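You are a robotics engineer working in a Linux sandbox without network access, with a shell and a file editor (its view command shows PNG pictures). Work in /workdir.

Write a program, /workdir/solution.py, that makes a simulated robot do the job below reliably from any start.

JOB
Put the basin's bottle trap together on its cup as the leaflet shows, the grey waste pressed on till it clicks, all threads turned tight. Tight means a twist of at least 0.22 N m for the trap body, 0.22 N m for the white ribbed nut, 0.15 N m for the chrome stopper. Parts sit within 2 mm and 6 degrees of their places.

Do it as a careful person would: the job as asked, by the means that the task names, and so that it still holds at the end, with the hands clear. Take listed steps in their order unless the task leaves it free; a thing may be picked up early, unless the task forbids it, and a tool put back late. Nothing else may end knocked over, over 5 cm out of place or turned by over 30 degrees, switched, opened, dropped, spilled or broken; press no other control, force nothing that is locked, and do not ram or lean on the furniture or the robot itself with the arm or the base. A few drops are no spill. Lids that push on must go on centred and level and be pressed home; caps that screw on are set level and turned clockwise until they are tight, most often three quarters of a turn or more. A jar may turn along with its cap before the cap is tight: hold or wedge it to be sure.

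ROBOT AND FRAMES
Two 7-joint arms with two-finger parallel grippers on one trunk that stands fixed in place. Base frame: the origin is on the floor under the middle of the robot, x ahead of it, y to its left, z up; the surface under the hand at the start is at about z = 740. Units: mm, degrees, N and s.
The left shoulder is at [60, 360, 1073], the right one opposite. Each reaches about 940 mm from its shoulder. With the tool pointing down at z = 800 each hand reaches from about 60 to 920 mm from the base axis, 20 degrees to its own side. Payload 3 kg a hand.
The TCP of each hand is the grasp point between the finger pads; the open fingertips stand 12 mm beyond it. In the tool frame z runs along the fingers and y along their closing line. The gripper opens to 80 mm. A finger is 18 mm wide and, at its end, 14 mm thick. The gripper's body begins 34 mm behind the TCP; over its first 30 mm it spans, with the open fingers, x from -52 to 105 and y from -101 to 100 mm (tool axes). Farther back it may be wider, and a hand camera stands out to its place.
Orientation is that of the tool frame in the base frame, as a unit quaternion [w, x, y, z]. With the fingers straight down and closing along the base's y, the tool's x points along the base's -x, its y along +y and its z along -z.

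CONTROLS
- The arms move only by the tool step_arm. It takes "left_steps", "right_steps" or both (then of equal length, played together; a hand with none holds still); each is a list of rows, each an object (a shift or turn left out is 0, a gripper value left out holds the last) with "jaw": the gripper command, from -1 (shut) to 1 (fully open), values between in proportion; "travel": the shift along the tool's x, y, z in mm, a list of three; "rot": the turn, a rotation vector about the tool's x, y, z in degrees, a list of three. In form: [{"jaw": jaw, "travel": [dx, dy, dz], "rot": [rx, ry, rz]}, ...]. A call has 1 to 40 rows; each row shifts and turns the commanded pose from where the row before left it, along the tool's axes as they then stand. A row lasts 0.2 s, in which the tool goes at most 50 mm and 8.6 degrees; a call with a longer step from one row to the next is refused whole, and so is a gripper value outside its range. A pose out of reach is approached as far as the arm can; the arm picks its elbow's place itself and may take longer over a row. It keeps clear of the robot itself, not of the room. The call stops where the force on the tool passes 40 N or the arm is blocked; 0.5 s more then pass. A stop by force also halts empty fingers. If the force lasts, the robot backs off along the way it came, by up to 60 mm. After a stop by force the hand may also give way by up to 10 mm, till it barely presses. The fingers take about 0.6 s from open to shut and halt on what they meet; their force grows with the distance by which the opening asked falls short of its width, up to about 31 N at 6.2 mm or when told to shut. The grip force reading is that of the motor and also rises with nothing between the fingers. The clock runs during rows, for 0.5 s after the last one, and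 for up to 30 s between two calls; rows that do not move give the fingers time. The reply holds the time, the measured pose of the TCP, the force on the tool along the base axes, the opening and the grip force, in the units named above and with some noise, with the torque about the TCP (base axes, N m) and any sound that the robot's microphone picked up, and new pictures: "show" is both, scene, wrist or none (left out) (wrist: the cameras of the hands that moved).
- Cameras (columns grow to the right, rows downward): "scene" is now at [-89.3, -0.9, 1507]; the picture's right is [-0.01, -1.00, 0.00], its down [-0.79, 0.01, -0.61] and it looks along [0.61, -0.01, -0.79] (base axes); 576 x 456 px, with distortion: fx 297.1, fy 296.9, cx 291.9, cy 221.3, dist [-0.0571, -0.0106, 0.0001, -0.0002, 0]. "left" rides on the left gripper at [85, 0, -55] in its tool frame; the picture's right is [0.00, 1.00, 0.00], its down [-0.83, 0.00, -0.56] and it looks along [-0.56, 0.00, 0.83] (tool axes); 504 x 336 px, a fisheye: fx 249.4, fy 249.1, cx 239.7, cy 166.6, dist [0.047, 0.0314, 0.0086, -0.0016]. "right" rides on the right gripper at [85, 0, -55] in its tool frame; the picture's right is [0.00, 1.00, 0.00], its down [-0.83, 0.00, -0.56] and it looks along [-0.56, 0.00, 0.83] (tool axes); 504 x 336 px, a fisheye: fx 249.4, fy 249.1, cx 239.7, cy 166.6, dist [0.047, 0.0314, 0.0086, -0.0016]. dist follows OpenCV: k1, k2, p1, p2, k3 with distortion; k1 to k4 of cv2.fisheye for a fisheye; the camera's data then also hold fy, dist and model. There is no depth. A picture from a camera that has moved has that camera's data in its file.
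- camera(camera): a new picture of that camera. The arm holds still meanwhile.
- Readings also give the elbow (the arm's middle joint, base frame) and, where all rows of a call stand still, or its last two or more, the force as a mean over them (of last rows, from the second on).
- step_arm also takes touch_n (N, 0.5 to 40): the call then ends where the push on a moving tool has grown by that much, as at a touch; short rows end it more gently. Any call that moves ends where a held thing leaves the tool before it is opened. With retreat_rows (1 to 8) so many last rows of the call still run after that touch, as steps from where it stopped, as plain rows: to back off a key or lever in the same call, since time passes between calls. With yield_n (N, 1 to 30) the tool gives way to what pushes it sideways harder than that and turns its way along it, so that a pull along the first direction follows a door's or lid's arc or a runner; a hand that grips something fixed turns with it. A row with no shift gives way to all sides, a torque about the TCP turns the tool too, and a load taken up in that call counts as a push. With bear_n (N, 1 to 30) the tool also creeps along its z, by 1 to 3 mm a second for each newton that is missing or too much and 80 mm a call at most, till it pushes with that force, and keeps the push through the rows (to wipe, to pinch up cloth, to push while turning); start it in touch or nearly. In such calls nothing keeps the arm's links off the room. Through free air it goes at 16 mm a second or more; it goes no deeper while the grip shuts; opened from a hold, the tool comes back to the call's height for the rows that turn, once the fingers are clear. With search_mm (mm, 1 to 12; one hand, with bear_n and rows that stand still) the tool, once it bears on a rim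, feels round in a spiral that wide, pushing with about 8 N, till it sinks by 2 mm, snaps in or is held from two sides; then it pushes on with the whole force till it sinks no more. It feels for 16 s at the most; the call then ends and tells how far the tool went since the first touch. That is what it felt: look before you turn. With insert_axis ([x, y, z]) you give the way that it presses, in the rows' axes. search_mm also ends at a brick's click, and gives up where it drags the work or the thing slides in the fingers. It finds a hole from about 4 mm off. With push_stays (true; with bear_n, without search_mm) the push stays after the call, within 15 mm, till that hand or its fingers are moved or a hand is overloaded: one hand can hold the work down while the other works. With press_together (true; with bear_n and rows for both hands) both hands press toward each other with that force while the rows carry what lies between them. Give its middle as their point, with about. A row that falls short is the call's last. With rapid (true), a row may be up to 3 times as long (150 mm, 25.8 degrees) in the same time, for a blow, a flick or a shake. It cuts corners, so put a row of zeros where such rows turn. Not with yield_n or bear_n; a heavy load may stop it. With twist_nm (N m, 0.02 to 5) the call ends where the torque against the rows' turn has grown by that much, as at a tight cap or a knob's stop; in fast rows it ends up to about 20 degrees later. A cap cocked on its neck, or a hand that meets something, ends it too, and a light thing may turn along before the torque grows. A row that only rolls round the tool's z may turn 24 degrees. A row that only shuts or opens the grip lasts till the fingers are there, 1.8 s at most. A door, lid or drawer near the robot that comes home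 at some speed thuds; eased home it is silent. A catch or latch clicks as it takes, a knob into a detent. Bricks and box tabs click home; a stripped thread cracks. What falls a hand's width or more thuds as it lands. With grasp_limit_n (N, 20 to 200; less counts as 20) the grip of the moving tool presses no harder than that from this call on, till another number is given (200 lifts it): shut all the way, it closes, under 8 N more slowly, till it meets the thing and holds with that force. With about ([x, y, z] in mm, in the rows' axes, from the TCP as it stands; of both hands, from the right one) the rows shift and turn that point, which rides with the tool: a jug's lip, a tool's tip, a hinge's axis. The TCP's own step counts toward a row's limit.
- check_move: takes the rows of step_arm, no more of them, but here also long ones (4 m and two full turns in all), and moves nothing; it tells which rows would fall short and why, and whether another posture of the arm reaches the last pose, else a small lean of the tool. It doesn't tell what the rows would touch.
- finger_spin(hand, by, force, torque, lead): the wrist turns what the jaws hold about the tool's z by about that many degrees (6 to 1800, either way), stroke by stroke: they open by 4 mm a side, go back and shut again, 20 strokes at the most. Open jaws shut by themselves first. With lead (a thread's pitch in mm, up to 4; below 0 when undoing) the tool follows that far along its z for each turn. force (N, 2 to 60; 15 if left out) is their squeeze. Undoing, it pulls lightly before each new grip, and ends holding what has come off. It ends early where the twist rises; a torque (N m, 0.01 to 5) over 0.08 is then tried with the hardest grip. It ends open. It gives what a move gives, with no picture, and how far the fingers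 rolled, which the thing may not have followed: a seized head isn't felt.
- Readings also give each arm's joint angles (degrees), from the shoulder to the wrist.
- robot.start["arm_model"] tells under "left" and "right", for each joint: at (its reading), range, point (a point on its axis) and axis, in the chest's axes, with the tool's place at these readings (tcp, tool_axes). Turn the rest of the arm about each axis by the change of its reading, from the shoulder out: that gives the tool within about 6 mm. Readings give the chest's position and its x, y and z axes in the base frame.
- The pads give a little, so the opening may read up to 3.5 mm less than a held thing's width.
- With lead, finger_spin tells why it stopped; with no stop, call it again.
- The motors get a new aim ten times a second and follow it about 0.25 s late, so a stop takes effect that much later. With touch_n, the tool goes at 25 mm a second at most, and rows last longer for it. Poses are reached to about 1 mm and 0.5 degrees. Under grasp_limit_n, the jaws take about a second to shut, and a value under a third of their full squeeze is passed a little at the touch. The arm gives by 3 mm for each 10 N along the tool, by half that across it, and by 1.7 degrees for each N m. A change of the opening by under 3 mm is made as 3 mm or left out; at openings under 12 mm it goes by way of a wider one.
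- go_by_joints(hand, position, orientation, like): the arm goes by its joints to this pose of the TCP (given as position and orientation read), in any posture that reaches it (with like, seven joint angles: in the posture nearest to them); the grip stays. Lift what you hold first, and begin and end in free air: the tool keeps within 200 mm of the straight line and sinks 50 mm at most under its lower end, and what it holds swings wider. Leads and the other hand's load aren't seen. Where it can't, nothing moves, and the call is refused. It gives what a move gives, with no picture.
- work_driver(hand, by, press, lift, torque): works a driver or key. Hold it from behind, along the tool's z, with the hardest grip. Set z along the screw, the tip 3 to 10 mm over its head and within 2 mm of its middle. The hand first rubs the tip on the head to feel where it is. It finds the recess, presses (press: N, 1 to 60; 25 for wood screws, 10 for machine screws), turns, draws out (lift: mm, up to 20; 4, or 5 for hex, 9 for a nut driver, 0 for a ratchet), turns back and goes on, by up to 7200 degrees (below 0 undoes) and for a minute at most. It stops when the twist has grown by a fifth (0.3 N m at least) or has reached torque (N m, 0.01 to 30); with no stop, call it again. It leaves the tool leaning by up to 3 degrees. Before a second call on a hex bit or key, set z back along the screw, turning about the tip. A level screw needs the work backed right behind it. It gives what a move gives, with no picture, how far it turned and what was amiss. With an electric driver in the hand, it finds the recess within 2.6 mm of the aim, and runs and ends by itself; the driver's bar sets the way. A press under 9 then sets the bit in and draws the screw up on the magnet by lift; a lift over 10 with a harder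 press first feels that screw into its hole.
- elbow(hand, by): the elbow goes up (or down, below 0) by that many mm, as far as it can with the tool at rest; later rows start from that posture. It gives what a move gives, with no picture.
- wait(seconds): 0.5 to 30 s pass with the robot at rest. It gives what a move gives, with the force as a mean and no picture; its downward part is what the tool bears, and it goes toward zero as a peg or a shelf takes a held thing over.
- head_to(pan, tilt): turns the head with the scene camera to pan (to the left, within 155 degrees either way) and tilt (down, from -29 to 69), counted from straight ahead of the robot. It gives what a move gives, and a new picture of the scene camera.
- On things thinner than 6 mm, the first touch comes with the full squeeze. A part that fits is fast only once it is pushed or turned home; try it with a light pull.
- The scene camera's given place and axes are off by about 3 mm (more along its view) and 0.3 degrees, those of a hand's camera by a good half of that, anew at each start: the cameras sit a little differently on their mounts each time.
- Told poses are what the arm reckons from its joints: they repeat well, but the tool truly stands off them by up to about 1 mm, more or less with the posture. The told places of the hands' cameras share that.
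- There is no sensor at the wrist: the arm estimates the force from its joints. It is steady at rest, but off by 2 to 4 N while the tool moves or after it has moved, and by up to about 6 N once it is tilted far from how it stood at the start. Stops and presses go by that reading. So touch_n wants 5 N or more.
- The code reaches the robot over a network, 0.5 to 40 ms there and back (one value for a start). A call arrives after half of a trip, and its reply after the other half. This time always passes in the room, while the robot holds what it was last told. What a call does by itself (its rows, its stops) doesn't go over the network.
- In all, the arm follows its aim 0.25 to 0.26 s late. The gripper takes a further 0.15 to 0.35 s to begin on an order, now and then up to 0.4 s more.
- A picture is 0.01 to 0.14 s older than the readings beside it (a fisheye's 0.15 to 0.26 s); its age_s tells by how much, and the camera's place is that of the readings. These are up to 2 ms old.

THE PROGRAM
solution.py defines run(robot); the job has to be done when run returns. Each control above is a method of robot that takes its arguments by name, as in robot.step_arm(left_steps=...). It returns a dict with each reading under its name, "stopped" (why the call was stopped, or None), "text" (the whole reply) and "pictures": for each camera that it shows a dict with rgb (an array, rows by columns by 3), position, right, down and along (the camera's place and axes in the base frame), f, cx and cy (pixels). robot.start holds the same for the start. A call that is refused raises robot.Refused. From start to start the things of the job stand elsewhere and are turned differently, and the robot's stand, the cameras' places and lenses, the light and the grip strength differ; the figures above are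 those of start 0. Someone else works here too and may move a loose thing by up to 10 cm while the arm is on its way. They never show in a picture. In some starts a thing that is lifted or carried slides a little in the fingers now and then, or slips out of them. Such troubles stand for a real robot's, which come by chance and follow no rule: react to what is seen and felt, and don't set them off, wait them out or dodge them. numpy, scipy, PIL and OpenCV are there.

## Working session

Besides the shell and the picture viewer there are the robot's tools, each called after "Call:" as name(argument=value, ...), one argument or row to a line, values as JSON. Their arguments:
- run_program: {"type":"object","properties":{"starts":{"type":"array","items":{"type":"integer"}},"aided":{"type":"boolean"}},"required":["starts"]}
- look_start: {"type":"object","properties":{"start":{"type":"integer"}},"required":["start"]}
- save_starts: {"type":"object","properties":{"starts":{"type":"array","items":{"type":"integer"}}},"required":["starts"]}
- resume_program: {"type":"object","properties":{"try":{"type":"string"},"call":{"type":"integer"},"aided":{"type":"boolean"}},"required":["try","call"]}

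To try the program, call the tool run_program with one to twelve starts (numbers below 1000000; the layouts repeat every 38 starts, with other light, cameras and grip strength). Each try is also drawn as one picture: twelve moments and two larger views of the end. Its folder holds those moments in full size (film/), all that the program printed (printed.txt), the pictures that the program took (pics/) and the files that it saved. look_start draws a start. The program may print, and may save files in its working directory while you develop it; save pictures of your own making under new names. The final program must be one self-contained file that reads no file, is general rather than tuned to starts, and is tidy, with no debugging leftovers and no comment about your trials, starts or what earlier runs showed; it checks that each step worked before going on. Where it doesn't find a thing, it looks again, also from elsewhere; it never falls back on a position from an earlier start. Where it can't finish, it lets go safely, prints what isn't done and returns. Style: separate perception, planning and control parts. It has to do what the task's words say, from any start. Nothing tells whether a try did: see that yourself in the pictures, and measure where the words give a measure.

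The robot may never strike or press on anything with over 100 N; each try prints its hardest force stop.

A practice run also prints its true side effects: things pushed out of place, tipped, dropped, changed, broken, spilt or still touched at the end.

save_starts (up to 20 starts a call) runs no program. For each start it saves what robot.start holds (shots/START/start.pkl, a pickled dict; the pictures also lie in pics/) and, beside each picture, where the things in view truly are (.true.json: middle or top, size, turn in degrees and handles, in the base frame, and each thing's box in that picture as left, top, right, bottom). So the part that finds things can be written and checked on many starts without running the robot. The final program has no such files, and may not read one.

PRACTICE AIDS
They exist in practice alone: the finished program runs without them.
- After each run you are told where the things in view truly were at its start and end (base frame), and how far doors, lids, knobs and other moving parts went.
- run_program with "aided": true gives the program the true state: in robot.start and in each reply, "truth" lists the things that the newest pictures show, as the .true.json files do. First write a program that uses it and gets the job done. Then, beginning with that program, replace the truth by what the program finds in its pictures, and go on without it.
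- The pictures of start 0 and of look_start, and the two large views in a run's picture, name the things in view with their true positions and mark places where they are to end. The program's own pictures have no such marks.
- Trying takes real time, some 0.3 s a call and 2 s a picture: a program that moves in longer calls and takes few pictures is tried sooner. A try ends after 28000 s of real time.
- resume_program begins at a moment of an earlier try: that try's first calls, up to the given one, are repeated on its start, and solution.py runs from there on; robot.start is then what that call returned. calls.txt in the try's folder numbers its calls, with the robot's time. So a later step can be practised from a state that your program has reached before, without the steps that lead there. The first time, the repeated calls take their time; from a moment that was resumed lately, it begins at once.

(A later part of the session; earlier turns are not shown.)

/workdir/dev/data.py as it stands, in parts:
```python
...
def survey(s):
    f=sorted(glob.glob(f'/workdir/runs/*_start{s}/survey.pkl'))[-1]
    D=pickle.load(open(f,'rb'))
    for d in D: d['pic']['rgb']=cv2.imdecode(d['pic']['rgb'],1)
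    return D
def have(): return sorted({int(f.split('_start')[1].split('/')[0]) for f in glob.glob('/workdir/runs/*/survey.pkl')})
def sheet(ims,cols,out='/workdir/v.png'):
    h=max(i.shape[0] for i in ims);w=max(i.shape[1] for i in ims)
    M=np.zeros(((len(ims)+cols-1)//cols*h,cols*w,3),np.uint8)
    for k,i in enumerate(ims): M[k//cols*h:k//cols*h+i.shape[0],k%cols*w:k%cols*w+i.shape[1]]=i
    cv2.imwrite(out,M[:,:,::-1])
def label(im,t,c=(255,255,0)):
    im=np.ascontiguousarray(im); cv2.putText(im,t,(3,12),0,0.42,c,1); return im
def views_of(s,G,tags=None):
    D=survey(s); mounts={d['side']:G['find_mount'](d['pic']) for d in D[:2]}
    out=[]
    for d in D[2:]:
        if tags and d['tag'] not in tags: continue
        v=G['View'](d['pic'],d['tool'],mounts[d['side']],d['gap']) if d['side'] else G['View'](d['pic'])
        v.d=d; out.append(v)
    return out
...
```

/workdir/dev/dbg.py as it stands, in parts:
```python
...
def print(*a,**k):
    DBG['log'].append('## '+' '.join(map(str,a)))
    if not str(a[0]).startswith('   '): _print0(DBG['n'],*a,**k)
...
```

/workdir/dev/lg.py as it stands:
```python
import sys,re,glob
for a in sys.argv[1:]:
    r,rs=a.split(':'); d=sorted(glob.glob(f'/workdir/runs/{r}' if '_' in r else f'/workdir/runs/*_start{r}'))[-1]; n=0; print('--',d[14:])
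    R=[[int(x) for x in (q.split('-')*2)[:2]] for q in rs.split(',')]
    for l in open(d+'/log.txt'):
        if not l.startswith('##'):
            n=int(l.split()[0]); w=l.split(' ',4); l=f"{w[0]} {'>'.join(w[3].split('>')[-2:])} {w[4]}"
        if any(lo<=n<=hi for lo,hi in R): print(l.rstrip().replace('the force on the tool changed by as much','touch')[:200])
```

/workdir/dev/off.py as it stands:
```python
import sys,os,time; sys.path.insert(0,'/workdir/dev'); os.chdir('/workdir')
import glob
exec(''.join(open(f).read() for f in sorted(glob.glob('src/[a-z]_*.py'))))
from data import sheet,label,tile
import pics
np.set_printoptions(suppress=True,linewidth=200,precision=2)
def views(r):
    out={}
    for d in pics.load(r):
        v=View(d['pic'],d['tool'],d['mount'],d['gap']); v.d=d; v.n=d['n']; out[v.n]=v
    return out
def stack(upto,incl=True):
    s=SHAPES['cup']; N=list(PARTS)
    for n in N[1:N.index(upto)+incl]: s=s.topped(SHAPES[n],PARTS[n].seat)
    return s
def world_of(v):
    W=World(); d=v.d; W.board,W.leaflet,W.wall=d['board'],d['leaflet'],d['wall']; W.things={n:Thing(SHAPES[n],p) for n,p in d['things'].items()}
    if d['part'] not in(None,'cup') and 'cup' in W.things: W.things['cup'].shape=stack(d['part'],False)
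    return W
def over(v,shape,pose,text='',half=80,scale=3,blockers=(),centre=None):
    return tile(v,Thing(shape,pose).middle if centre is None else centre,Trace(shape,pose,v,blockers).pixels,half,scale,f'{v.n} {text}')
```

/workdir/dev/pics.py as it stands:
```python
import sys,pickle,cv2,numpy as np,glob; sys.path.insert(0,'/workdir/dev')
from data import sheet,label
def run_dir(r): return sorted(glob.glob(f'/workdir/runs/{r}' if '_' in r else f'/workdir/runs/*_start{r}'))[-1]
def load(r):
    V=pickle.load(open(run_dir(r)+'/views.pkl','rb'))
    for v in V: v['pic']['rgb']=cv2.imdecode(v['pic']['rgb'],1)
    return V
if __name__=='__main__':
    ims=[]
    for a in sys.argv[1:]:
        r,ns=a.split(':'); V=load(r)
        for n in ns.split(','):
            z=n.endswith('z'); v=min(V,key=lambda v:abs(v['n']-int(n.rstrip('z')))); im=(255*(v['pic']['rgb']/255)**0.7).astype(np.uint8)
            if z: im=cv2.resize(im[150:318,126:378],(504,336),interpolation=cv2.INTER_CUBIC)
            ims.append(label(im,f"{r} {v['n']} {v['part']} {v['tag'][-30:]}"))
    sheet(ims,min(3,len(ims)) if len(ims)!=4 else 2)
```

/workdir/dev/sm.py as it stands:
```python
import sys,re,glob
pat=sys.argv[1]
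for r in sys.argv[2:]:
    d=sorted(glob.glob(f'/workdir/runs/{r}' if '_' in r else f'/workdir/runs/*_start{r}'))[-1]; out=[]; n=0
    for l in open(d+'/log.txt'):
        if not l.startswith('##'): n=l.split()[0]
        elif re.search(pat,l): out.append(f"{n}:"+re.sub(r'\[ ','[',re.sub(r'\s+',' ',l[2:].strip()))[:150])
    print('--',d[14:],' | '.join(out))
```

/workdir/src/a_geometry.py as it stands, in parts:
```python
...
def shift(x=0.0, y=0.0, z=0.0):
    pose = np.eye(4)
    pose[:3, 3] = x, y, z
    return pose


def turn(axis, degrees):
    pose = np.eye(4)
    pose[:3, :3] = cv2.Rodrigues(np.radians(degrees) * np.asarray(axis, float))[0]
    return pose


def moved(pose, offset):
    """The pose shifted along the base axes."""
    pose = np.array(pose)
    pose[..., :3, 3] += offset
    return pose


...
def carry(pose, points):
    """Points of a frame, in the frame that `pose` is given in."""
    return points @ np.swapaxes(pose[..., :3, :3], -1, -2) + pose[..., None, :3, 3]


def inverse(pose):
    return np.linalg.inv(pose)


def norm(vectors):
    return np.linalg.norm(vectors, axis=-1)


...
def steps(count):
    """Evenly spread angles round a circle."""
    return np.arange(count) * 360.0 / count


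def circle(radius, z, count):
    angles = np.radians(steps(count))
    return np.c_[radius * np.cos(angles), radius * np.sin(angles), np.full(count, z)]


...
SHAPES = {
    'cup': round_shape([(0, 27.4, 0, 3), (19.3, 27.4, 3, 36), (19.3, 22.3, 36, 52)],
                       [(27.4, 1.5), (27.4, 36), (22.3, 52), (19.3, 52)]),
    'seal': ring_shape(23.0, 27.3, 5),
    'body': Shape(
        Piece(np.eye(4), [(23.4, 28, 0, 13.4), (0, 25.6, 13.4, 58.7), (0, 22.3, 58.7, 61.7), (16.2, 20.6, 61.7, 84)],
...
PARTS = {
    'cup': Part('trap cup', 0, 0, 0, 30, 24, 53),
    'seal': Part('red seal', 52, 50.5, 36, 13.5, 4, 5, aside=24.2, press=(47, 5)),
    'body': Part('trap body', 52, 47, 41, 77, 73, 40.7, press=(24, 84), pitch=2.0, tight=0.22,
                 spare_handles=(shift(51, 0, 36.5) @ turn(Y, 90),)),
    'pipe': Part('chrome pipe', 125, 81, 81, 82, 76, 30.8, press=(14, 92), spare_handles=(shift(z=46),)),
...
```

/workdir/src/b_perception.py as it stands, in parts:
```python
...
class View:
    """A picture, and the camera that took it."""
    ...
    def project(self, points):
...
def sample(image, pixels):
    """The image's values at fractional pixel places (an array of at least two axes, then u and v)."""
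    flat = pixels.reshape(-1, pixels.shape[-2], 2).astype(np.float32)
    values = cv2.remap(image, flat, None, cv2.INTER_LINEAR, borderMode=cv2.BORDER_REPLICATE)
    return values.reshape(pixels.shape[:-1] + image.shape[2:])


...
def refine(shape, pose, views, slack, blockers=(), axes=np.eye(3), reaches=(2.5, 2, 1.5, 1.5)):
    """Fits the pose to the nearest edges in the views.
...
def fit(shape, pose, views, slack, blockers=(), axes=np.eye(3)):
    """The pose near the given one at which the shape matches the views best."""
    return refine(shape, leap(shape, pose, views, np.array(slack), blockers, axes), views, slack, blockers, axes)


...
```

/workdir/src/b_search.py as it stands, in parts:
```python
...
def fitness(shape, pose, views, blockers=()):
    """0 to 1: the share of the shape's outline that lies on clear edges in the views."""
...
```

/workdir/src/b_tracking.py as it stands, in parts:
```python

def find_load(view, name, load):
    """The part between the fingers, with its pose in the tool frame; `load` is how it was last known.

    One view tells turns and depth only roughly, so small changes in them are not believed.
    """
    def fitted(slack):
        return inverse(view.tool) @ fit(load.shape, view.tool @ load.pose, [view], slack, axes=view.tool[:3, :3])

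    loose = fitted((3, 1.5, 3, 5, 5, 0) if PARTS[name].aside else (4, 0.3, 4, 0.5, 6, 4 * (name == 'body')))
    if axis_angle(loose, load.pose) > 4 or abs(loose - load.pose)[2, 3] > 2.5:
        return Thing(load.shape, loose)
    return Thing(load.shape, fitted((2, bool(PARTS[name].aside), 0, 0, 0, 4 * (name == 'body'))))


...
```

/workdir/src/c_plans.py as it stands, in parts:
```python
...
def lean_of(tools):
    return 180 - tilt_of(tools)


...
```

```bash
cd /workdir && python dev/sm.py "find_load" 0 7 12 18 19 31 9 | sed 's/find_load //g'
```

```text
-- 045_start0 33:d[1. -0. -2.7] at[1.3 -0. 27.5] lean 0.2 fit 0.54 | 54:d[-0.1 -0.5 -0. ] at[-0.2 -24.7 14.1] lean 0.0 fit 0.55 | 57:d[0. 0.1 -0. ] at[-0.1 -24.6 14.1] lean 0.0 fit 0.55 | 117:d[1.4 1.2 -0. ] at[53.2 1.2 55.6] lean 45.0 fit 0.54 | 135:d[-0.2 -0. 0. ] at[-0.1 -0. 77.1] lean 0.0 fit 0.57 | 137:d[-0. -0. 0.] at[-0.2 -0. 77.1] lean 0.0 fit 0.60 | 229:d[-0.7 -0. -0. ] at[-0.8 -0. 82.6] lean 0.0 fit 0.50 | 233:d[-0.1 -0. -0. ] at[-0.9 -0. 82.6] lean 0.0 fit 0.44
-- 045_start7 34:d[-0.7 -0. -0. ] at[-0.5 -0. 30.6] lean 0.0 fit 0.42 | 55:d[-1. -0.6 -0. ] at[-0.7 -24.8 13.9] lean 0.0 fit 0.48 | 58:d[-0. -0. -0.] at[-0.7 -24.8 13.9] lean 0.0 fit 0.47 | 137:d[1.9 0.5 0. ] at[53.8 0.5 55.7] lean 45.0 fit 0.30 | 162:d[-0.2 0. 0. ] at[-0.2 0. 77.1] lean 0.0 fit 0.52 | 164:d[0.1 0. 0. ] at[-0.1 0. 77.1] lean 0.0 fit 0.51 | 282:d[1. 0. 0.] at[1.4 0. 82.1] lean 0.0 fit 0.51 | 285:d[-0. 0. 0.] at[1.3 0. 82.1] lean 0.0 fit 0.49 | 320:d[-1.2 -0.1 -0. ] at[-0.8 -17.6 15.8] lean 0.0 fit 0.51 | 323:d[-0.1 0. -0. ] at[-0.9 -17.6 15.8] lean 0.0 fit 0.54 | 369:d[-0.5 -0. -0. ] at[-0.5 -0. 26.5] lean 0.0 fit 0.53 | 372:d[-0. 0. -0.] at[-0.5 -0. 26.5] lean 0.0 fit 0.46
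-- 045_start12 33:d[-0. -0. 0.] at[0.5 -0. 30. ] lean 0.0 fit 0.48 | 57:d[0.1 -0.5 -0. ] at[-0.2 -24.7 13.9] lean 0.0 fit 0.53 | 60:d[-0.1 0.1 -0. ] at[-0.3 -24.6 13.9] lean 0.0 fit 0.52 | 314:d[0.1 0.2 2.5] at[51.7 0.2 58.1] lean 43.3 fit 0.65 | 332:d[-0.1 -0. 0. ] at[0.1 -0. 77.7] lean 0.0 fit 0.55 | 334:d[0. -0. 0.] at[0.2 -0. 77.7] lean 0.0 fit 0.55 | 422:d[0.3 0. -0. ] at[0.1 0. 82.5] lean 0.0 fit 0.60 | 424:d[0.3 0. -0. ] at[0.5 0. 82.5] lean 0.0 fit 0.65 | 460:d[-1.1 -0.1 -0. ] at[-1.1 -17.6 16.4] lean 0.0 fit 0.46 | 464:d[-3. -1.5 2.6] at[-4.1 -19.2 19. ] lean 3.3 fit 0.63 | 499:d[-0.1 0.2 -0. ] at[-0.1 -17.3 16.3] lean 0.0 fit 0.46 | 503:d[0. -0. -0.] at[-0.1 -17.4 16.3] lean 0.0 fit 0.53 | 545:d[0.6 -0. -0. ] at[0.6 -0. 25.9] lean 0.0 fit 0.57 | 548:d[-0. 0. -0.] at[0.6 0. 25.9] lean 0.0 fit 0.64 | 742:d[0.1 0. -0. ] at[0.2 0. 29.4] lean 0.0 fit 0.57 | 745:d[-0. -0. -0.] at[0.1 -0. 29.4] lean 0.0 fit 0.55
-- 045_start18 33:d[-0.7 0. -0. ] at[-0.9 0. 30. ] lean 0.0 fit 0.42 | 54:d[-0.1 -0.3 -0. ] at[-0.4 -24.5 14. ] lean 0.0 fit 0.52 | 57:d[0.2 0. -0. ] at[-0.2 -24.5 14. ] lean 0.0 fit 0.54 | 142:d[1.6 0.4 0. ] at[53.1 0.4 55.4] lean 45.0 fit 0.48 | 158:d[-0.4 -0. 0. ] at[-0.8 -0. 77.2] lean 0.0 fit 0.50 | 161:d[0.1 0. 0. ] at[-0.7 0. 77.2] lean 0.0 fit 0.51 | 272:d[-0.3 -0. 0. ] at[-0.5 -0. 82.8] lean 0.0 fit 0.37 | 275:d[0.1 -0. 0. ] at[-0.4 -0. 82.8] lean 0.0 fit 0.36 | 314:d[-0.5 -0. -0. ] at[-0.3 -17.5 15.7] lean 0.0 fit 0.40 | 317:d[0.2 0.1 0. ] at[-0.1 -17.4 15.7] lean 0.0 fit 0.48 | 365:d[0. 0. -0.] at[-0.2 0. 25.8] lean 0.0 fit 0.44 | 370:d[0. 0. -0.] at[-0.2 0. 25.8] lean 0.0 fit 0.43 | 479:d[-0.1 0. -0. ] at[-0.1 0. 28.6] lean 0.0 fit 0.38 | 483:d[-0.1 0. -0. ] at[-0.3 0. 28.6] lean 0.0 fit 0.42 | 543:d[-0.6 -0. -0. ] at[-0.5 -0. 12.7] lean 0.0 fit 0.41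 | 581:d[0.7 -0. 0. ] at[1.6 -0. 15.9] lean 0.0 fit 0.32 | 585:d[2.3 0. -0. ] at[3.9 0. 15.9] lean 0.0 fit 0.40 | 624:d[0.2 0. -0. ] at[0.3 0. 22.3] lean 0.0 fit 0.55 | 627:d[3.3 -0. -2.5] at[3.6 -0. 19.7] lean 2.7 fit 0.55 | 639:d[-0. 0. 0.] at[3.5 -0. 19.7] lean 2.7 fit 0.43 | 646:d[0. 0. 0.] at[3.5 -0. 19.7] lean 2.7 fit 0.42
-- 045_start19 31:d[-1. 0. -0.] at[-1.1 0. 30.8] lean 0.0 fit 0.53 | 52:d[0.3 -0. 0. ] at[0.4 -24.2 13.9] lean 0.0 fit 0.60 | 55:d[-0.1 -0.2 0. ] at[0.3 -24.4 13.9] lean 0.0 fit 0.57
-- 045_start31 33:d[-0.6 -0. -0. ] at[-0.9 -0. 30.4] lean 0.0 fit 0.43 | 54:d[-0.1 -0.5 0. ] at[-0.1 -24.7 13.8] lean 0.0 fit 0.54 | 57:d[-0.4 -0.1 -0. ] at[-0.4 -24.8 13.8] lean 0.0 fit 0.55 | 110:d[0.6 1.7 0. ] at[45. 1.7 62.6] lean 37.5 fit 0.48 | 127:d[-0.4 0. 0. ] at[-0.3 0. 76.7] lean 0.0 fit 0.52 | 129:d[0.1 0. 0. ] at[-0.2 0. 76.7] lean 0.0 fit 0.54 | 221:d[0.6 -0. 0. ] at[0.4 -0. 82.1] lean 0.0 fit 0.49 | 224:d[0.3 -0. 0. ] at[0.7 -0. 82.1] lean 0.0 fit 0.51 | 260:d[-2.8 -0.9 1.5] at[-2.4 -18.4 18.2] lean 4.4 fit 0.54 | 264:d[0.1 -0.1 0. ] at[-2.3 -18.6 18.2] lean 4.4 fit 0.50
-- 040_start9 32:d[0. -0.1 -0.2] at[-0.4 -0.1 30.3] lean 0.6 fit 0.50 | 49:d[-0.7 -0.7 1. ] at[-0.8 -24.9 14.9] lean 2.3 fit 0.63 | 52:d[-0.4 -0.3 0.5] at[-1.2 -25.2 15.4] lean 2.5 fit 0.59 | 104:d[-0.2 1.1 2.3] at[51.4 1.1 58.1] lean 44.3 fit 0.63 | 119:d[-0.2 0.1 0.5] at[0.1 0.1 77.9] lean 0.8 fit 0.63 | 122:d[0.4 0. 0.1] at[0.4 0.1 78.1] lean 1.8 fit 0.58 | 196:d[-0.6 -0.2 -0.9] at[-0.4 -0.2 81.6] lean 1.4 fit 0.72 | 210:d[0.3 0.2 -0.7] at[46.3 0.2 5.4] lean 88.1 fit 0.25
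```

```bash
cd /workdir && python dev/lg.py 19:54-63 31:263-272; cat runs/045_start19/printed.txt | tail -8 | cut -c1-300; ls runs/045_start19
```

```text
-- 045_start19
54 swing>move r [566.8 -71.6 834.0] F[-0.1 -0.5 1.1] Tz0.0 g4.9/19 q-20
55 take_aim>look r [566.8 -71.5 834.1] F[0.1 -0.5 1.3] Tz0.0 g4.9/18 q-20 |seal [585, -87] z[819, 825] t1 y-149 |cup [556, -121] z[750, 802] t0 y-55
## find_load d[-0.1 -0.2  0. ] at[  0.3 -24.4  13.9] lean 0.0 fit 0.57
## find_top 0.58 at[ 556.5 -121.7] d[-0.1 -0.2]
56 take_aim>move r [537.5 -106.2 833.3] F[-0.3 0.0 -0.4] Tz-0.01 g4.9/19 q-22
57 align>move r [535.9 -101.0 828.9] F[0.3 -0.4 0.4] Tz0.11 g4.9/18 q-21
58 bring_over>align r [538.2 -106.3 818.2] F[-0.5 -0.7 0.7] Tz0.07 g4.9/18 q-22
59 align>move r [535.6 -101.3 828.4] F[0.2 0.3 -1.1] Tz-0.05 g4.9/19 q-21
60 bring_over>align r [537.9 -105.7 818.9] F[0.1 0.2 1.4] Tz0.1 g4.9/18 q-22
61 align>move r [535.2 -102.2 828.9] F[1.5 1.9 1.2] Tz0.11 g4.9/0 q-21
62 bring_over>align r [535.3 -101.8 827.3] F[1.1 1.2 0.7] Tz0.0 g0.0/0 q-21 STOP the held thing left the tool; the comman
## While fitting the red seal: the right hand was stopped: stopped in row 1 (right hand): the held thing left the tool; the commanded pose is now the measured one.
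63 free_hand>set_gap r [535.3 -101.9 827.4] F[1.0 1.1 0.8] Tz-0.01 g12.1/0 q-21
-- 045_start31
263 swing>move r [659.5 21.1 957.0] F[-0.9 1.1 1.7] Tz0.03 g5.2/18 q-19
264 take_aim>look r [659.1 21.3 957.3] F[-1.2 1.0 1.2] Tz0.0 g5.2/17 q-19 |washer [672, 10] z[939, 951] t3 y-82 |cup [647, -25] z[750, 802] t0 y-127
## find_load d[ 0.1 -0.1  0. ] at[ -2.3 -18.6  18.2] lean 4.4 fit 0.50
## find_top 0.55 at[645.7 -24.7] d[-0.3 -0.3]
265 take_aim>move r [631.9 -13.4 960.0] F[1.2 0.7 -0.2] Tz0.08 g5.2/18 q-22
266 align>move r [629.0 -10.3 954.2] F[1.0 1.4 0.0] Tz0.21 g5.2/17 q-21
267 bring_over>align r [631.3 -14.7 944.8] F[0.7 0.8 0.6] Tz0.16 g5.2/17 q-22
268 align>move r [628.7 -10.6 954.7] F[1.4 1.0 -0.2] Tz-0.12 g5.2/18 q-21
269 bring_over>align r [631.5 -14.5 944.0] F[0.3 1.3 1.8] Tz0.11 g5.2/17 q-22
270 align>move r [628.6 -10.4 954.1] F[-0.1 0.4 1.1] Tz-0.04 g5.2/18 q-21
271 bring_over>align r [631.3 -14.2 945.7] F[-0.5 1.3 1.7] Tz0.28 g0.4/0 q-22 STOP the held thing left the tool; the comman HEARD thud
## While fitting the blue washer: the right hand was stopped: stopped in row 4 (right hand): the held thing left the tool; the commanded pose is now the measured one.
272 free_hand>set_gap r [631.3 -14.3 945.7] F[-0.5 1.6 1.8] Tz0.27 g12.6/0 q-22
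126 While fitting the red seal: the red seal is nowhere to be seen.
144 An overview is left out: neither hand can get a view.
144 An overview is left out: neither hand can get a view.
144 An overview is left out: neither hand can get a view.
184 While fitting the red seal: the red seal is nowhere to be seen.
197 While fitting the red seal: the left hand was stopped: stopped in row 5 (left hand): the held thing left the tool; the commanded pose is now the measured one.
197 Trouble the red seal could not be fitted
calls 197 pictures 71 cpu 80
calls.txt
film
film.png
log.txt
pics
printed.txt
solution.py
states.pkl
views.pkl
```

```bash
cd /workdir && python dev/lg.py 18:581-585,624-627; python dev/pics.py 18:581z,585z,624z,627z
```

```text
-- 045_start18
581 pick>look l [628.4 189.4 820.9] F[-1.8 -2.1 -1.1] Tz0.04 g56.9/31 q2 |strainer [627, 191] z[805, 817] t0 y51 |cup [694, 68] z[750, 802] t0 y115
## find_load d[ 0.7 -0.   0. ] at[ 1.6 -0.  15.9] lean 0.0 fit 0.32
582 swing>move l [628.1 189.4 950.8] F[0.3 -2.7 -3.1] Tz0.02 g56.9/31 q2
583 travel>swing l [730.7 39.0 1028.8] F[0.0 -1.3 -2.1] Tz-0.04 g56.9/31 q-12
584 swing>move l [730.4 39.2 989.1] F[-0.1 -0.7 -1.5] Tz-0.02 g56.9/31 q-12
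585 take_aim>look l [730.3 39.4 989.1] F[-0.1 -0.8 -1.6] Tz0.0 g56.9/30 q-12 |strainer [729, 41] z[973, 985] t0 y28 |cup [694, 68] z[750, 802] t0 y115
## find_load d[ 2.3  0.  -0. ] at[ 3.9  0.  15.9] lean 0.0 fit 0.40
## find_top 0.67 at[693.8  67. ] d[0.4 0. ]
624 pick>look l [729.3 274.0 826.7] F[-0.7 -1.6 -1.9] Tz0.01 g35.2/31 q-22 |stopper [730, 275] z[805, 829] t0 y-37 |cup [695, 68] z[750, 802] t0 y115
## find_load d[ 0.2  0.  -0. ] at[ 0.3  0.  22.3] lean 0.0 fit 0.55
625 travel>swing l [708.5 109.9 1035.3] F[-0.3 -1.2 -1.3] Tz0.01 g35.2/32 q90
626 swing>move l [709.0 109.7 995.3] F[-1.3 -1.0 1.4] Tz-0.1 g35.2/32 q90
627 take_aim>look l [709.1 109.5 995.1] F[-1.3 -1.2 1.1] Tz-0.11 g35.2/31 q90 |stopper [709, 110] z[973, 997] t0 y64 |cup [695, 68] z[750, 802] t0 y115
## find_load d[ 3.3 -0.  -2.5] at[ 3.6 -0.  19.7] lean 2.7 fit 0.55
## find_top 0.51 at[694.7  65.3] d[ 0.2 -1.4]
```

View /workdir/v.png

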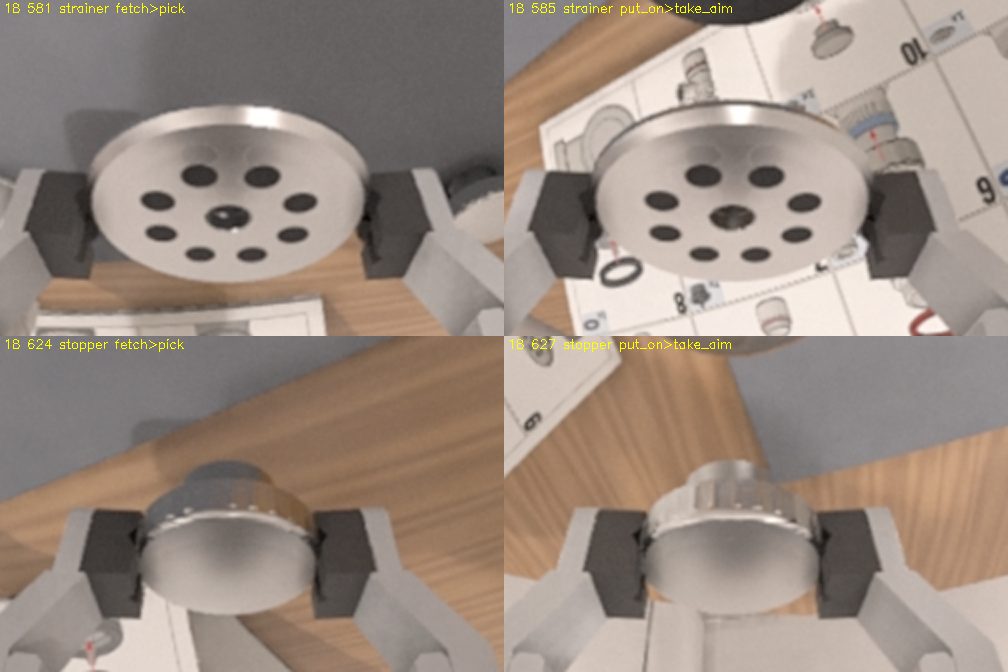

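```bash
cd /workdir && export OMP_NUM_THREADS=1 OPENBLAS_NUM_THREADS=1 && grep -n "def tile" -A14 dev/data.py; grep -n "def sheet" -A10 dev/data.py; grep -n "def survey" -A16 dev/data.py; cat > /tmp/a.py <<'E'
exec(open('dev/off.py').read())
V=views('18'); ims=[]
for n in (54,272,314,365,479,581,624,543):
    v=V[n]; name=v.d['part']; P=v.tool@v.d['load']
    top=carry(P,np.array([[0,0,max(SHAPES[name].height-12,SHAPES[name].height/2)]]))[0]
    ims.append(over(v,SHAPES[name],P,name,half=75,scale=3,centre=top))
sheet(ims,3)
E
python /tmp/a.py
```

```text
23:def tile(v,centre,pts=None,half=50,scale=4,text='',col=(255,0,0),gamma=0.7):
24-    c=np.round(v.project(np.array(centre,float))).astype(int)
25-    im=cv2.getRectSubPix(np.ascontiguousarray(v.rgb),(2*half+1,2*half+1),(float(np.clip(c[0],0,503)),float(np.clip(c[1],0,335))))
26-    c=np.clip(c,0,[503,335])
27-    im=cv2.resize((255*(im/255.)**gamma).astype(np.uint8),None,fx=scale,fy=scale,interpolation=cv2.INTER_CUBIC)
28-    if pts is not None:
29-        for q in pts: cv2.circle(im,tuple(int(x) for x in np.round((q-c+half+0.5)*scale-0.5)),1,col,-1)
30-    return label(im[::-1,::-1],text)
8:def sheet(ims,cols,out='/workdir/v.png'):
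9-    h=max(i.shape[0] for i in ims);w=max(i.shape[1] for i in ims)
10-    M=np.zeros(((len(ims)+cols-1)//cols*h,cols*w,3),np.uint8)
11-    for k,i in enumerate(ims): M[k//cols*h:k//cols*h+i.shape[0],k%cols*w:k%cols*w+i.shape[1]]=i
12-    cv2.imwrite(out,M[:,:,::-1])
13-def label(im,t,c=(255,255,0)):
14-    im=np.ascontiguousarray(im); cv2.putText(im,t,(3,12),0,0.42,c,1); return im
15-def views_of(s,G,tags=None):
16-    D=survey(s); mounts={d['side']:G['find_mount'](d['pic']) for d in D[:2]}
17-    out=[]
18-    for d in D[2:]:
2:def survey(s):
3-    f=sorted(glob.glob(f'/workdir/runs/*_start{s}/survey.pkl'))[-1]
4-    D=pickle.load(open(f,'rb'))
5-    for d in D: d['pic']['rgb']=cv2.imdecode(d['pic']['rgb'],1)
6-    return D
7-def have(): return sorted({int(f.split('_start')[1].split('/')[0]) for f in glob.glob('/workdir/runs/*/survey.pkl')})
8-def sheet(ims,cols,out='/workdir/v.png'):
9-    h=max(i.shape[0] for i in ims);w=max(i.shape[1] for i in ims)
10-    M=np.zeros(((len(ims)+cols-1)//cols*h,cols*w,3),np.uint8)
11-    for k,i in enumerate(ims): M[k//cols*h:k//cols*h+i.shape[0],k%cols*w:k%cols*w+i.shape[1]]=i
12-    cv2.imwrite(out,M[:,:,::-1])
13-def label(im,t,c=(255,255,0)):
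14-    im=np.ascontiguousarray(im); cv2.putText(im,t,(3,12),0,0.42,c,1); return im
15-def views_of(s,G,tags=None):
16-    D=survey(s); mounts={d['side']:G['find_mount'](d['pic']) for d in D[:2]}
17-    out=[]
18-    for d in D[2:]:
```

View /workdir/v.png

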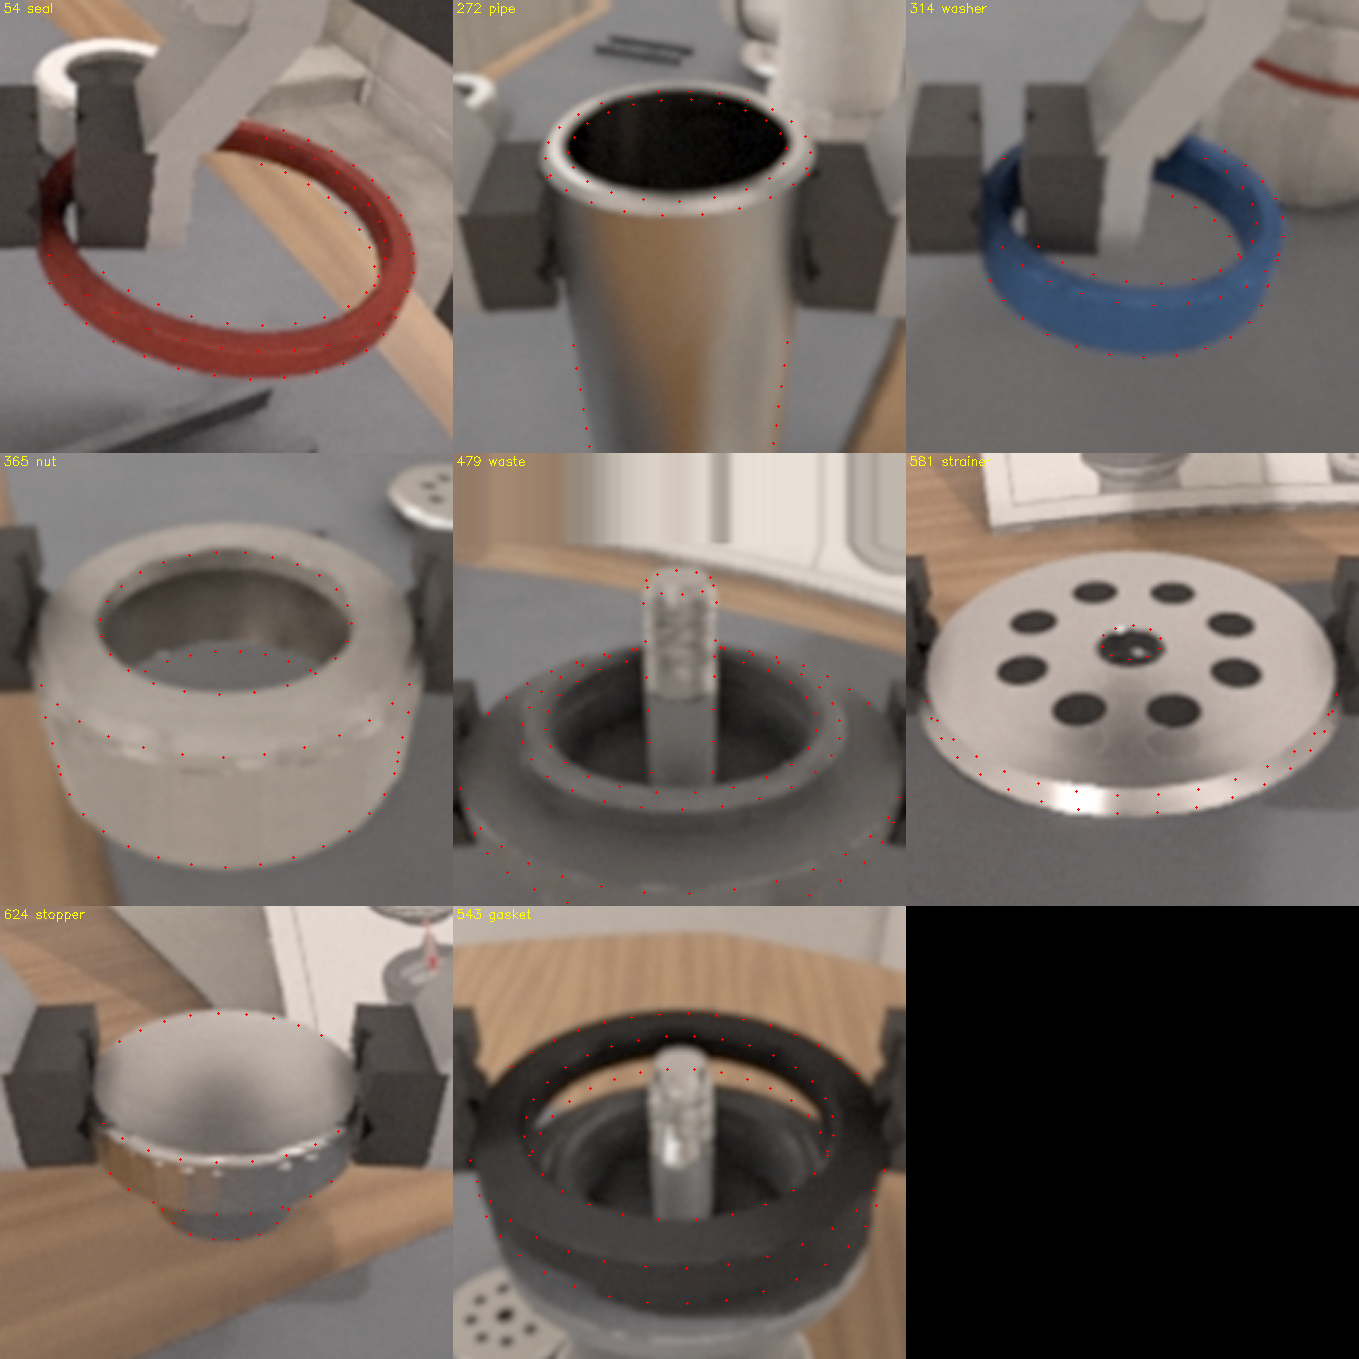

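```bash
cd /workdir && export OMP_NUM_THREADS=1 OPENBLAS_NUM_THREADS=1 && sed -n 15,22p dev/data.py; cat dev/measure.py | head -50; python - <<'E'
import sys; sys.path.insert(0,'dev')
from data import *
D=survey(5); print([d['tag'] for d in D]); print(D[-1].keys())
E
ls runs/*/views.pkl
```

```text
def views_of(s,G,tags=None):
    D=survey(s); mounts={d['side']:G['find_mount'](d['pic']) for d in D[:2]}
    out=[]
    for d in D[2:]:
        if tags and d['tag'] not in tags: continue
        v=G['View'](d['pic'],d['tool'],mounts[d['side']],d['gap']) if d['side'] else G['View'](d['pic'])
        v.d=d; out.append(v)
    return out
import sys; sys.path.insert(0,'dev')
from vis0 import *
from scipy.optimize import least_squares
def hidden(P,cam,tubes,eps=0.2):
    d=cam-P; out=np.zeros(len(P),bool)
    a=d[:,0]**2+d[:,1]**2+1e-12; tc=-(P[:,0]*d[:,0]+P[:,1]*d[:,1])/a
    dz=np.where(abs(d[:,2])<1e-9,1e-9,d[:,2])
    for ri,ro,z0,z1 in tubes:
        ta=(z0+eps-P[:,2])/dz; tb=(z1-eps-P[:,2])/dz
        lo=np.maximum(np.minimum(ta,tb),0); hi=np.minimum(np.maximum(ta,tb),1)
        rho=lambda t: np.hypot(P[:,0]+t*d[:,0],P[:,1]+t*d[:,1])
        out|=(lo<hi)&(rho(np.clip(tc,lo,np.maximum(hi,lo)))<ro-eps)&(np.maximum(rho(lo),rho(hi))>(ri+eps if ri>0 else -1))
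    return out
def edges(circles,tubes,cam):
    a=np.arange(72)*np.pi/36; P=[];T=[];I=[]
    for i,(r,z) in enumerate(circles):
        P.append(np.stack([r*np.cos(a),r*np.sin(a),z+0*a],1)); T.append(np.stack([-np.sin(a),np.cos(a),0*a],1)); I+= [i]*72
    for i,(ri,ro,z0,z1) in enumerate(tubes):
        d=np.hypot(*cam[:2])
        if d>ro and z1-z0>3:
            for sg in(-1,1):
                ph=np.arctan2(cam[1],cam[0])+sg*np.arccos(ro/d); z=np.arange(z0+1,z1,2.)
                P.append(np.stack([ro*np.cos(ph)+0*z,ro*np.sin(ph)+0*z,z],1)); T.append(np.tile([0,0,1.],(len(z),1))); I+=[100+i]*len(z)
    P=np.vstack(P);T=np.vstack(T);I=np.array(I); v=~hidden(P,cam,tubes)
    return P[v],T[v],I[v]
M={
'cup':dict(base=[539,-2,750],tubes=[(19,26.5,0,38),(19,22,38,52)],circles=[(26.5,0),(26.5,38),(22,38),(22,52),(19,52)]),
'seal':dict(base=[440,163,758],tubes=[(22.6,27,0,5)],circles=[(27,0),(27,5),(22.6,5),(22.6,0)]),
'gasket':dict(base=[619,-231,758],tubes=[(20,27.5,0,6)],circles=[(27.5,0),(27.5,6),(20,6),(20,0)]),
'pipe':dict(base=[354,48,740],tubes=[(13,15.5,0,92)],circles=[(15.5,0),(15.5,92),(13,92)]),
'washer':dict(base=[464,-305,750],tubes=[(16,20,0,9)],circles=[(20,0),(20,9),(16,9),(16,0)]),
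'nut':dict(base=[466,247,750],tubes=[(21,24.5,0,19),(16,24.5,19,22)],circles=[(24.5,0),(24.5,22),(16,22),(21,0)]),
'waste':dict(base=[638,-52,750],tubes=[(0,20,0,24),(15,27.5,24,28),(15,18,28,33),(0,4,24,50)],circles=[(20,0),(27.5,24),(27.5,28),(18,28),(18,33),(15,33),(4,50)]),
'strainer':dict(base=[579,98,750],tubes=[(4.5,14,0,8),(4.5,27,8,12)],circles=[(27,8),(27,10),(4.5,12)]),
'stopper':dict(base=[529,-144,750],tubes=[(0,10,0,14),(0,18.5,14,24)],circles=[(10,0),(18.5,14),(18.5,24)]),
}
if __name__=='__main__':
  rows=[]
  for n in sys.argv[1:]:
    m=M[n]; views=[load(f) for f in sorted(glob.glob(f'runs/006_start0/my*_{n}.pkl'))]
    base=np.array(m['base'],float); ims=[]
    for v in views:
        # per-view 2D shift that best lines the model up, to take camera errors out
        P,T,I=edges(m['circles'],m['tubes'],v.p-base)
        H=max(t[3] for t in m['tubes']); half=max(36,H*0.6); res=half/230
        im,pr=rect(v,base+[0,0,H/2],np.array([0.01,0,1.]),half,res)
        g=cv2.GaussianBlur(np.sqrt(im.astype(np.float32)),(0,0),2); gx=cv2.Sobel(g,5,1,0);gy=cv2.Sobel(g,5,0,1)
        a=pr(P+base); t=pr(P+base+T*.1)-a; t/=np.linalg.norm(t,axis=1)[:,None]
        best=(0,0,0)
        for dx in range(-20,21):
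['start', 'start', 'scene', 'over', 'over', 'over', 'over', 'over', 'over', 'over', 'nut', 'nut', 'strainer', 'strainer', 'gasket', 'gasket', 'washer', 'washer', 'waste', 'waste', 'stopper', 'stopper', 'cup', 'cup', 'pipe', 'pipe', 'body', 'body', 'seal', 'seal']
dict_keys(['tag', 'pic', 'side', 'tool', 'gap', 'truth', 'seen'])
runs/038_start9/views.pkl
runs/040_start18/views.pkl
runs/040_start9/views.pkl
runs/041_start0/views.pkl
runs/041_start12/views.pkl
runs/041_start18/views.pkl
runs/041_start19/views.pkl
runs/041_start31/views.pkl
runs/041_start7/views.pkl
runs/042_start0/views.pkl
runs/043_start0/views.pkl
runs/044_start0/views.pkl
runs/044_start12/views.pkl
runs/044_start19/views.pkl
runs/044_start31/views.pkl
runs/045_start0/views.pkl
runs/045_start12/views.pkl
runs/045_start18/views.pkl
runs/045_start19/views.pkl
runs/045_start31/views.pkl
runs/045_start7/views.pkl
```

```bash
cd /workdir && export OMP_NUM_THREADS=1 OPENBLAS_NUM_THREADS=1 && cat > dev/cal0.py <<'E'
# collects (view, pose) samples of every part -> /tmp/cal.pkl
exec(open('dev/off.py').read())
import data,pickle
SHORT={'trap cup':'cup','red seal':'seal','trap body':'body','chrome pipe':'pipe','blue washer':'washer','white ribbed nut':'nut','grey waste':'waste','black gasket':'gasket','chrome strainer':'strainer','chrome stopper':'stopper'}
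S={n:[] for n in PARTS}
def pack(v): return dict(pic={**v.d['pic'],'rgb':cv2.imencode('.png',v.rgb)[1]},tool=v.d['tool'],mount=inverse(v.tool)@v.camera,gap=v.d['gap'])
for s in data.have():
    V=data.views_of(s,globals())
    for n in PARTS:
        L=[v for v in V if v.d['tag']==n]
        if len(L)<2: continue
        T=L[-1].d['truth']; T=T if isinstance(T,dict) else {SHORT.get(t['name']):t for t in T}
        t=T.get(n)
        if not t or t['tilt']>1.5: continue
        c=np.array(t['centre'],float); P=shift(c[0],c[1],min((740,750,758),key=lambda z:abs(z-t['foot_top_z'][0])))@turn(Z,t['yaw'])
        if n=='body':
            P=max((moved(P,0*Z)@turn(Z,a)@shift(-15) for a in steps(4)),key=lambda p:fitness(SHAPES[n],fit(SHAPES[n],p,L[-2:],(2,2,0,0,0,3)),L[-2:]))
        P=fit(SHAPES[n],P,L[-2:],(1.5,1.5,0,0,0,3*(n=='body')))
        for v in L[-2:]: S[n].append(('rest',s,pack(v),P))
for r in sorted(glob.glob('runs/04[0145]*/views.pkl')):
    V=views(r.split('/')[1])
    for v in V.values():
        n=v.d['part']
        if v.d['load'] is not None and lean_of(v.d['load'])<1 and v.d['gap']>3 and (n!='gasket' or v.d['gap']>50) and v.d['tag'].split('>')[-1] in('pick','take_aim','check_load')+(('lower',) if n=='gasket' else ()):
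            L=v.d['load'].copy()
            if n in('strainer','stopper'): L[0,3]=0.5
            S[n].append(('held',r[5:17],pack(v),v.tool@L))
pickle.dump(S,open('/tmp/cal.pkl','wb'))
print({n:(sum(k[0]=='rest' for k in L),sum(k[0]=='held' for k in L)) for n,L in S.items()})
E
python dev/cal0.py
cat > dev/cal1.py <<'E'
exec(open('dev/off.py').read())
import pickle
def samples(n):
    out=[]
    for kind,s,d,P in pickle.load(open('/tmp/cal.pkl','rb'))[n]:
        d['pic']['rgb']=cv2.imdecode(d['pic']['rgb'],1); v=View(d['pic'],d['tool'],d['mount'],d['gap']); v.kind=kind; v.n=s; out.append((v,P))
    return out
if __name__=='__main__':
  ims=[]
  for n in sys.argv[1:]:
    sh=SHAPES[n]; z0=max(sh.height-54,0) if n in('waste','cup') else max(sh.height-26,0)
    r,z=np.meshgrid(np.arange(0,32,0.2),np.arange(sh.height+3,z0-3,-0.2)); A=np.zeros(r.shape)
    for v,P in samples(n):
        P=refine(sh,P,[v],(0.7,0.7,0,0,0,0))
        g=[cv2.Sobel(v.smooth,-1,*o,scale=1/8)/(v.smooth.mean(-1,keepdims=True)+25) for o in((1,0),(0,1))]
        for a in np.radians(steps(40)):
            pts=carry(P,np.stack([r*np.cos(a),r*np.sin(a),z],-1)); px=v.project(pts); t=v.project(pts+P[:3,:3]@[-np.sin(a),np.cos(a),0]*0.1)-px; t/=norm(t)[...,None]
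            e=norm(sample(g[0],px)*t[...,1:]-sample(g[1],px)*t[...,:1]); A+=np.minimum(e,0.25)*(4 if v.kind=='held' else 1)
    A=A-cv2.GaussianBlur(A,(0,0),9); A=np.clip(A/A.max()*0.8+0.2,0,1); im=cv2.resize((A*255).astype(np.uint8),None,fx=2.5,fy=2.5,interpolation=cv2.INTER_CUBIC); im=np.dstack([im]*3)
    for rr,zz in sh.pieces[0].rims: cv2.circle(im,(int(rr*12.5+1),int((sh.height+3-zz)*12.5+1)),2,(255,0,0),-1)
    ims.append(label(im,n))
  sheet(ims,3)
E
time python dev/cal1.py seal washer gasket strainer stopper nut pipe body
```

```text
{'cup': (76, 18), 'seal': (76, 20), 'body': (0, 16), 'pipe': (72, 14), 'washer': (42, 11), 'nut': (40, 10), 'waste': (56, 4), 'gasket': (76, 1), 'strainer': (58, 2), 'stopper': (72, 2)}
real	0m54.922s
user	0m54.380s
sys	0m0.443s
```

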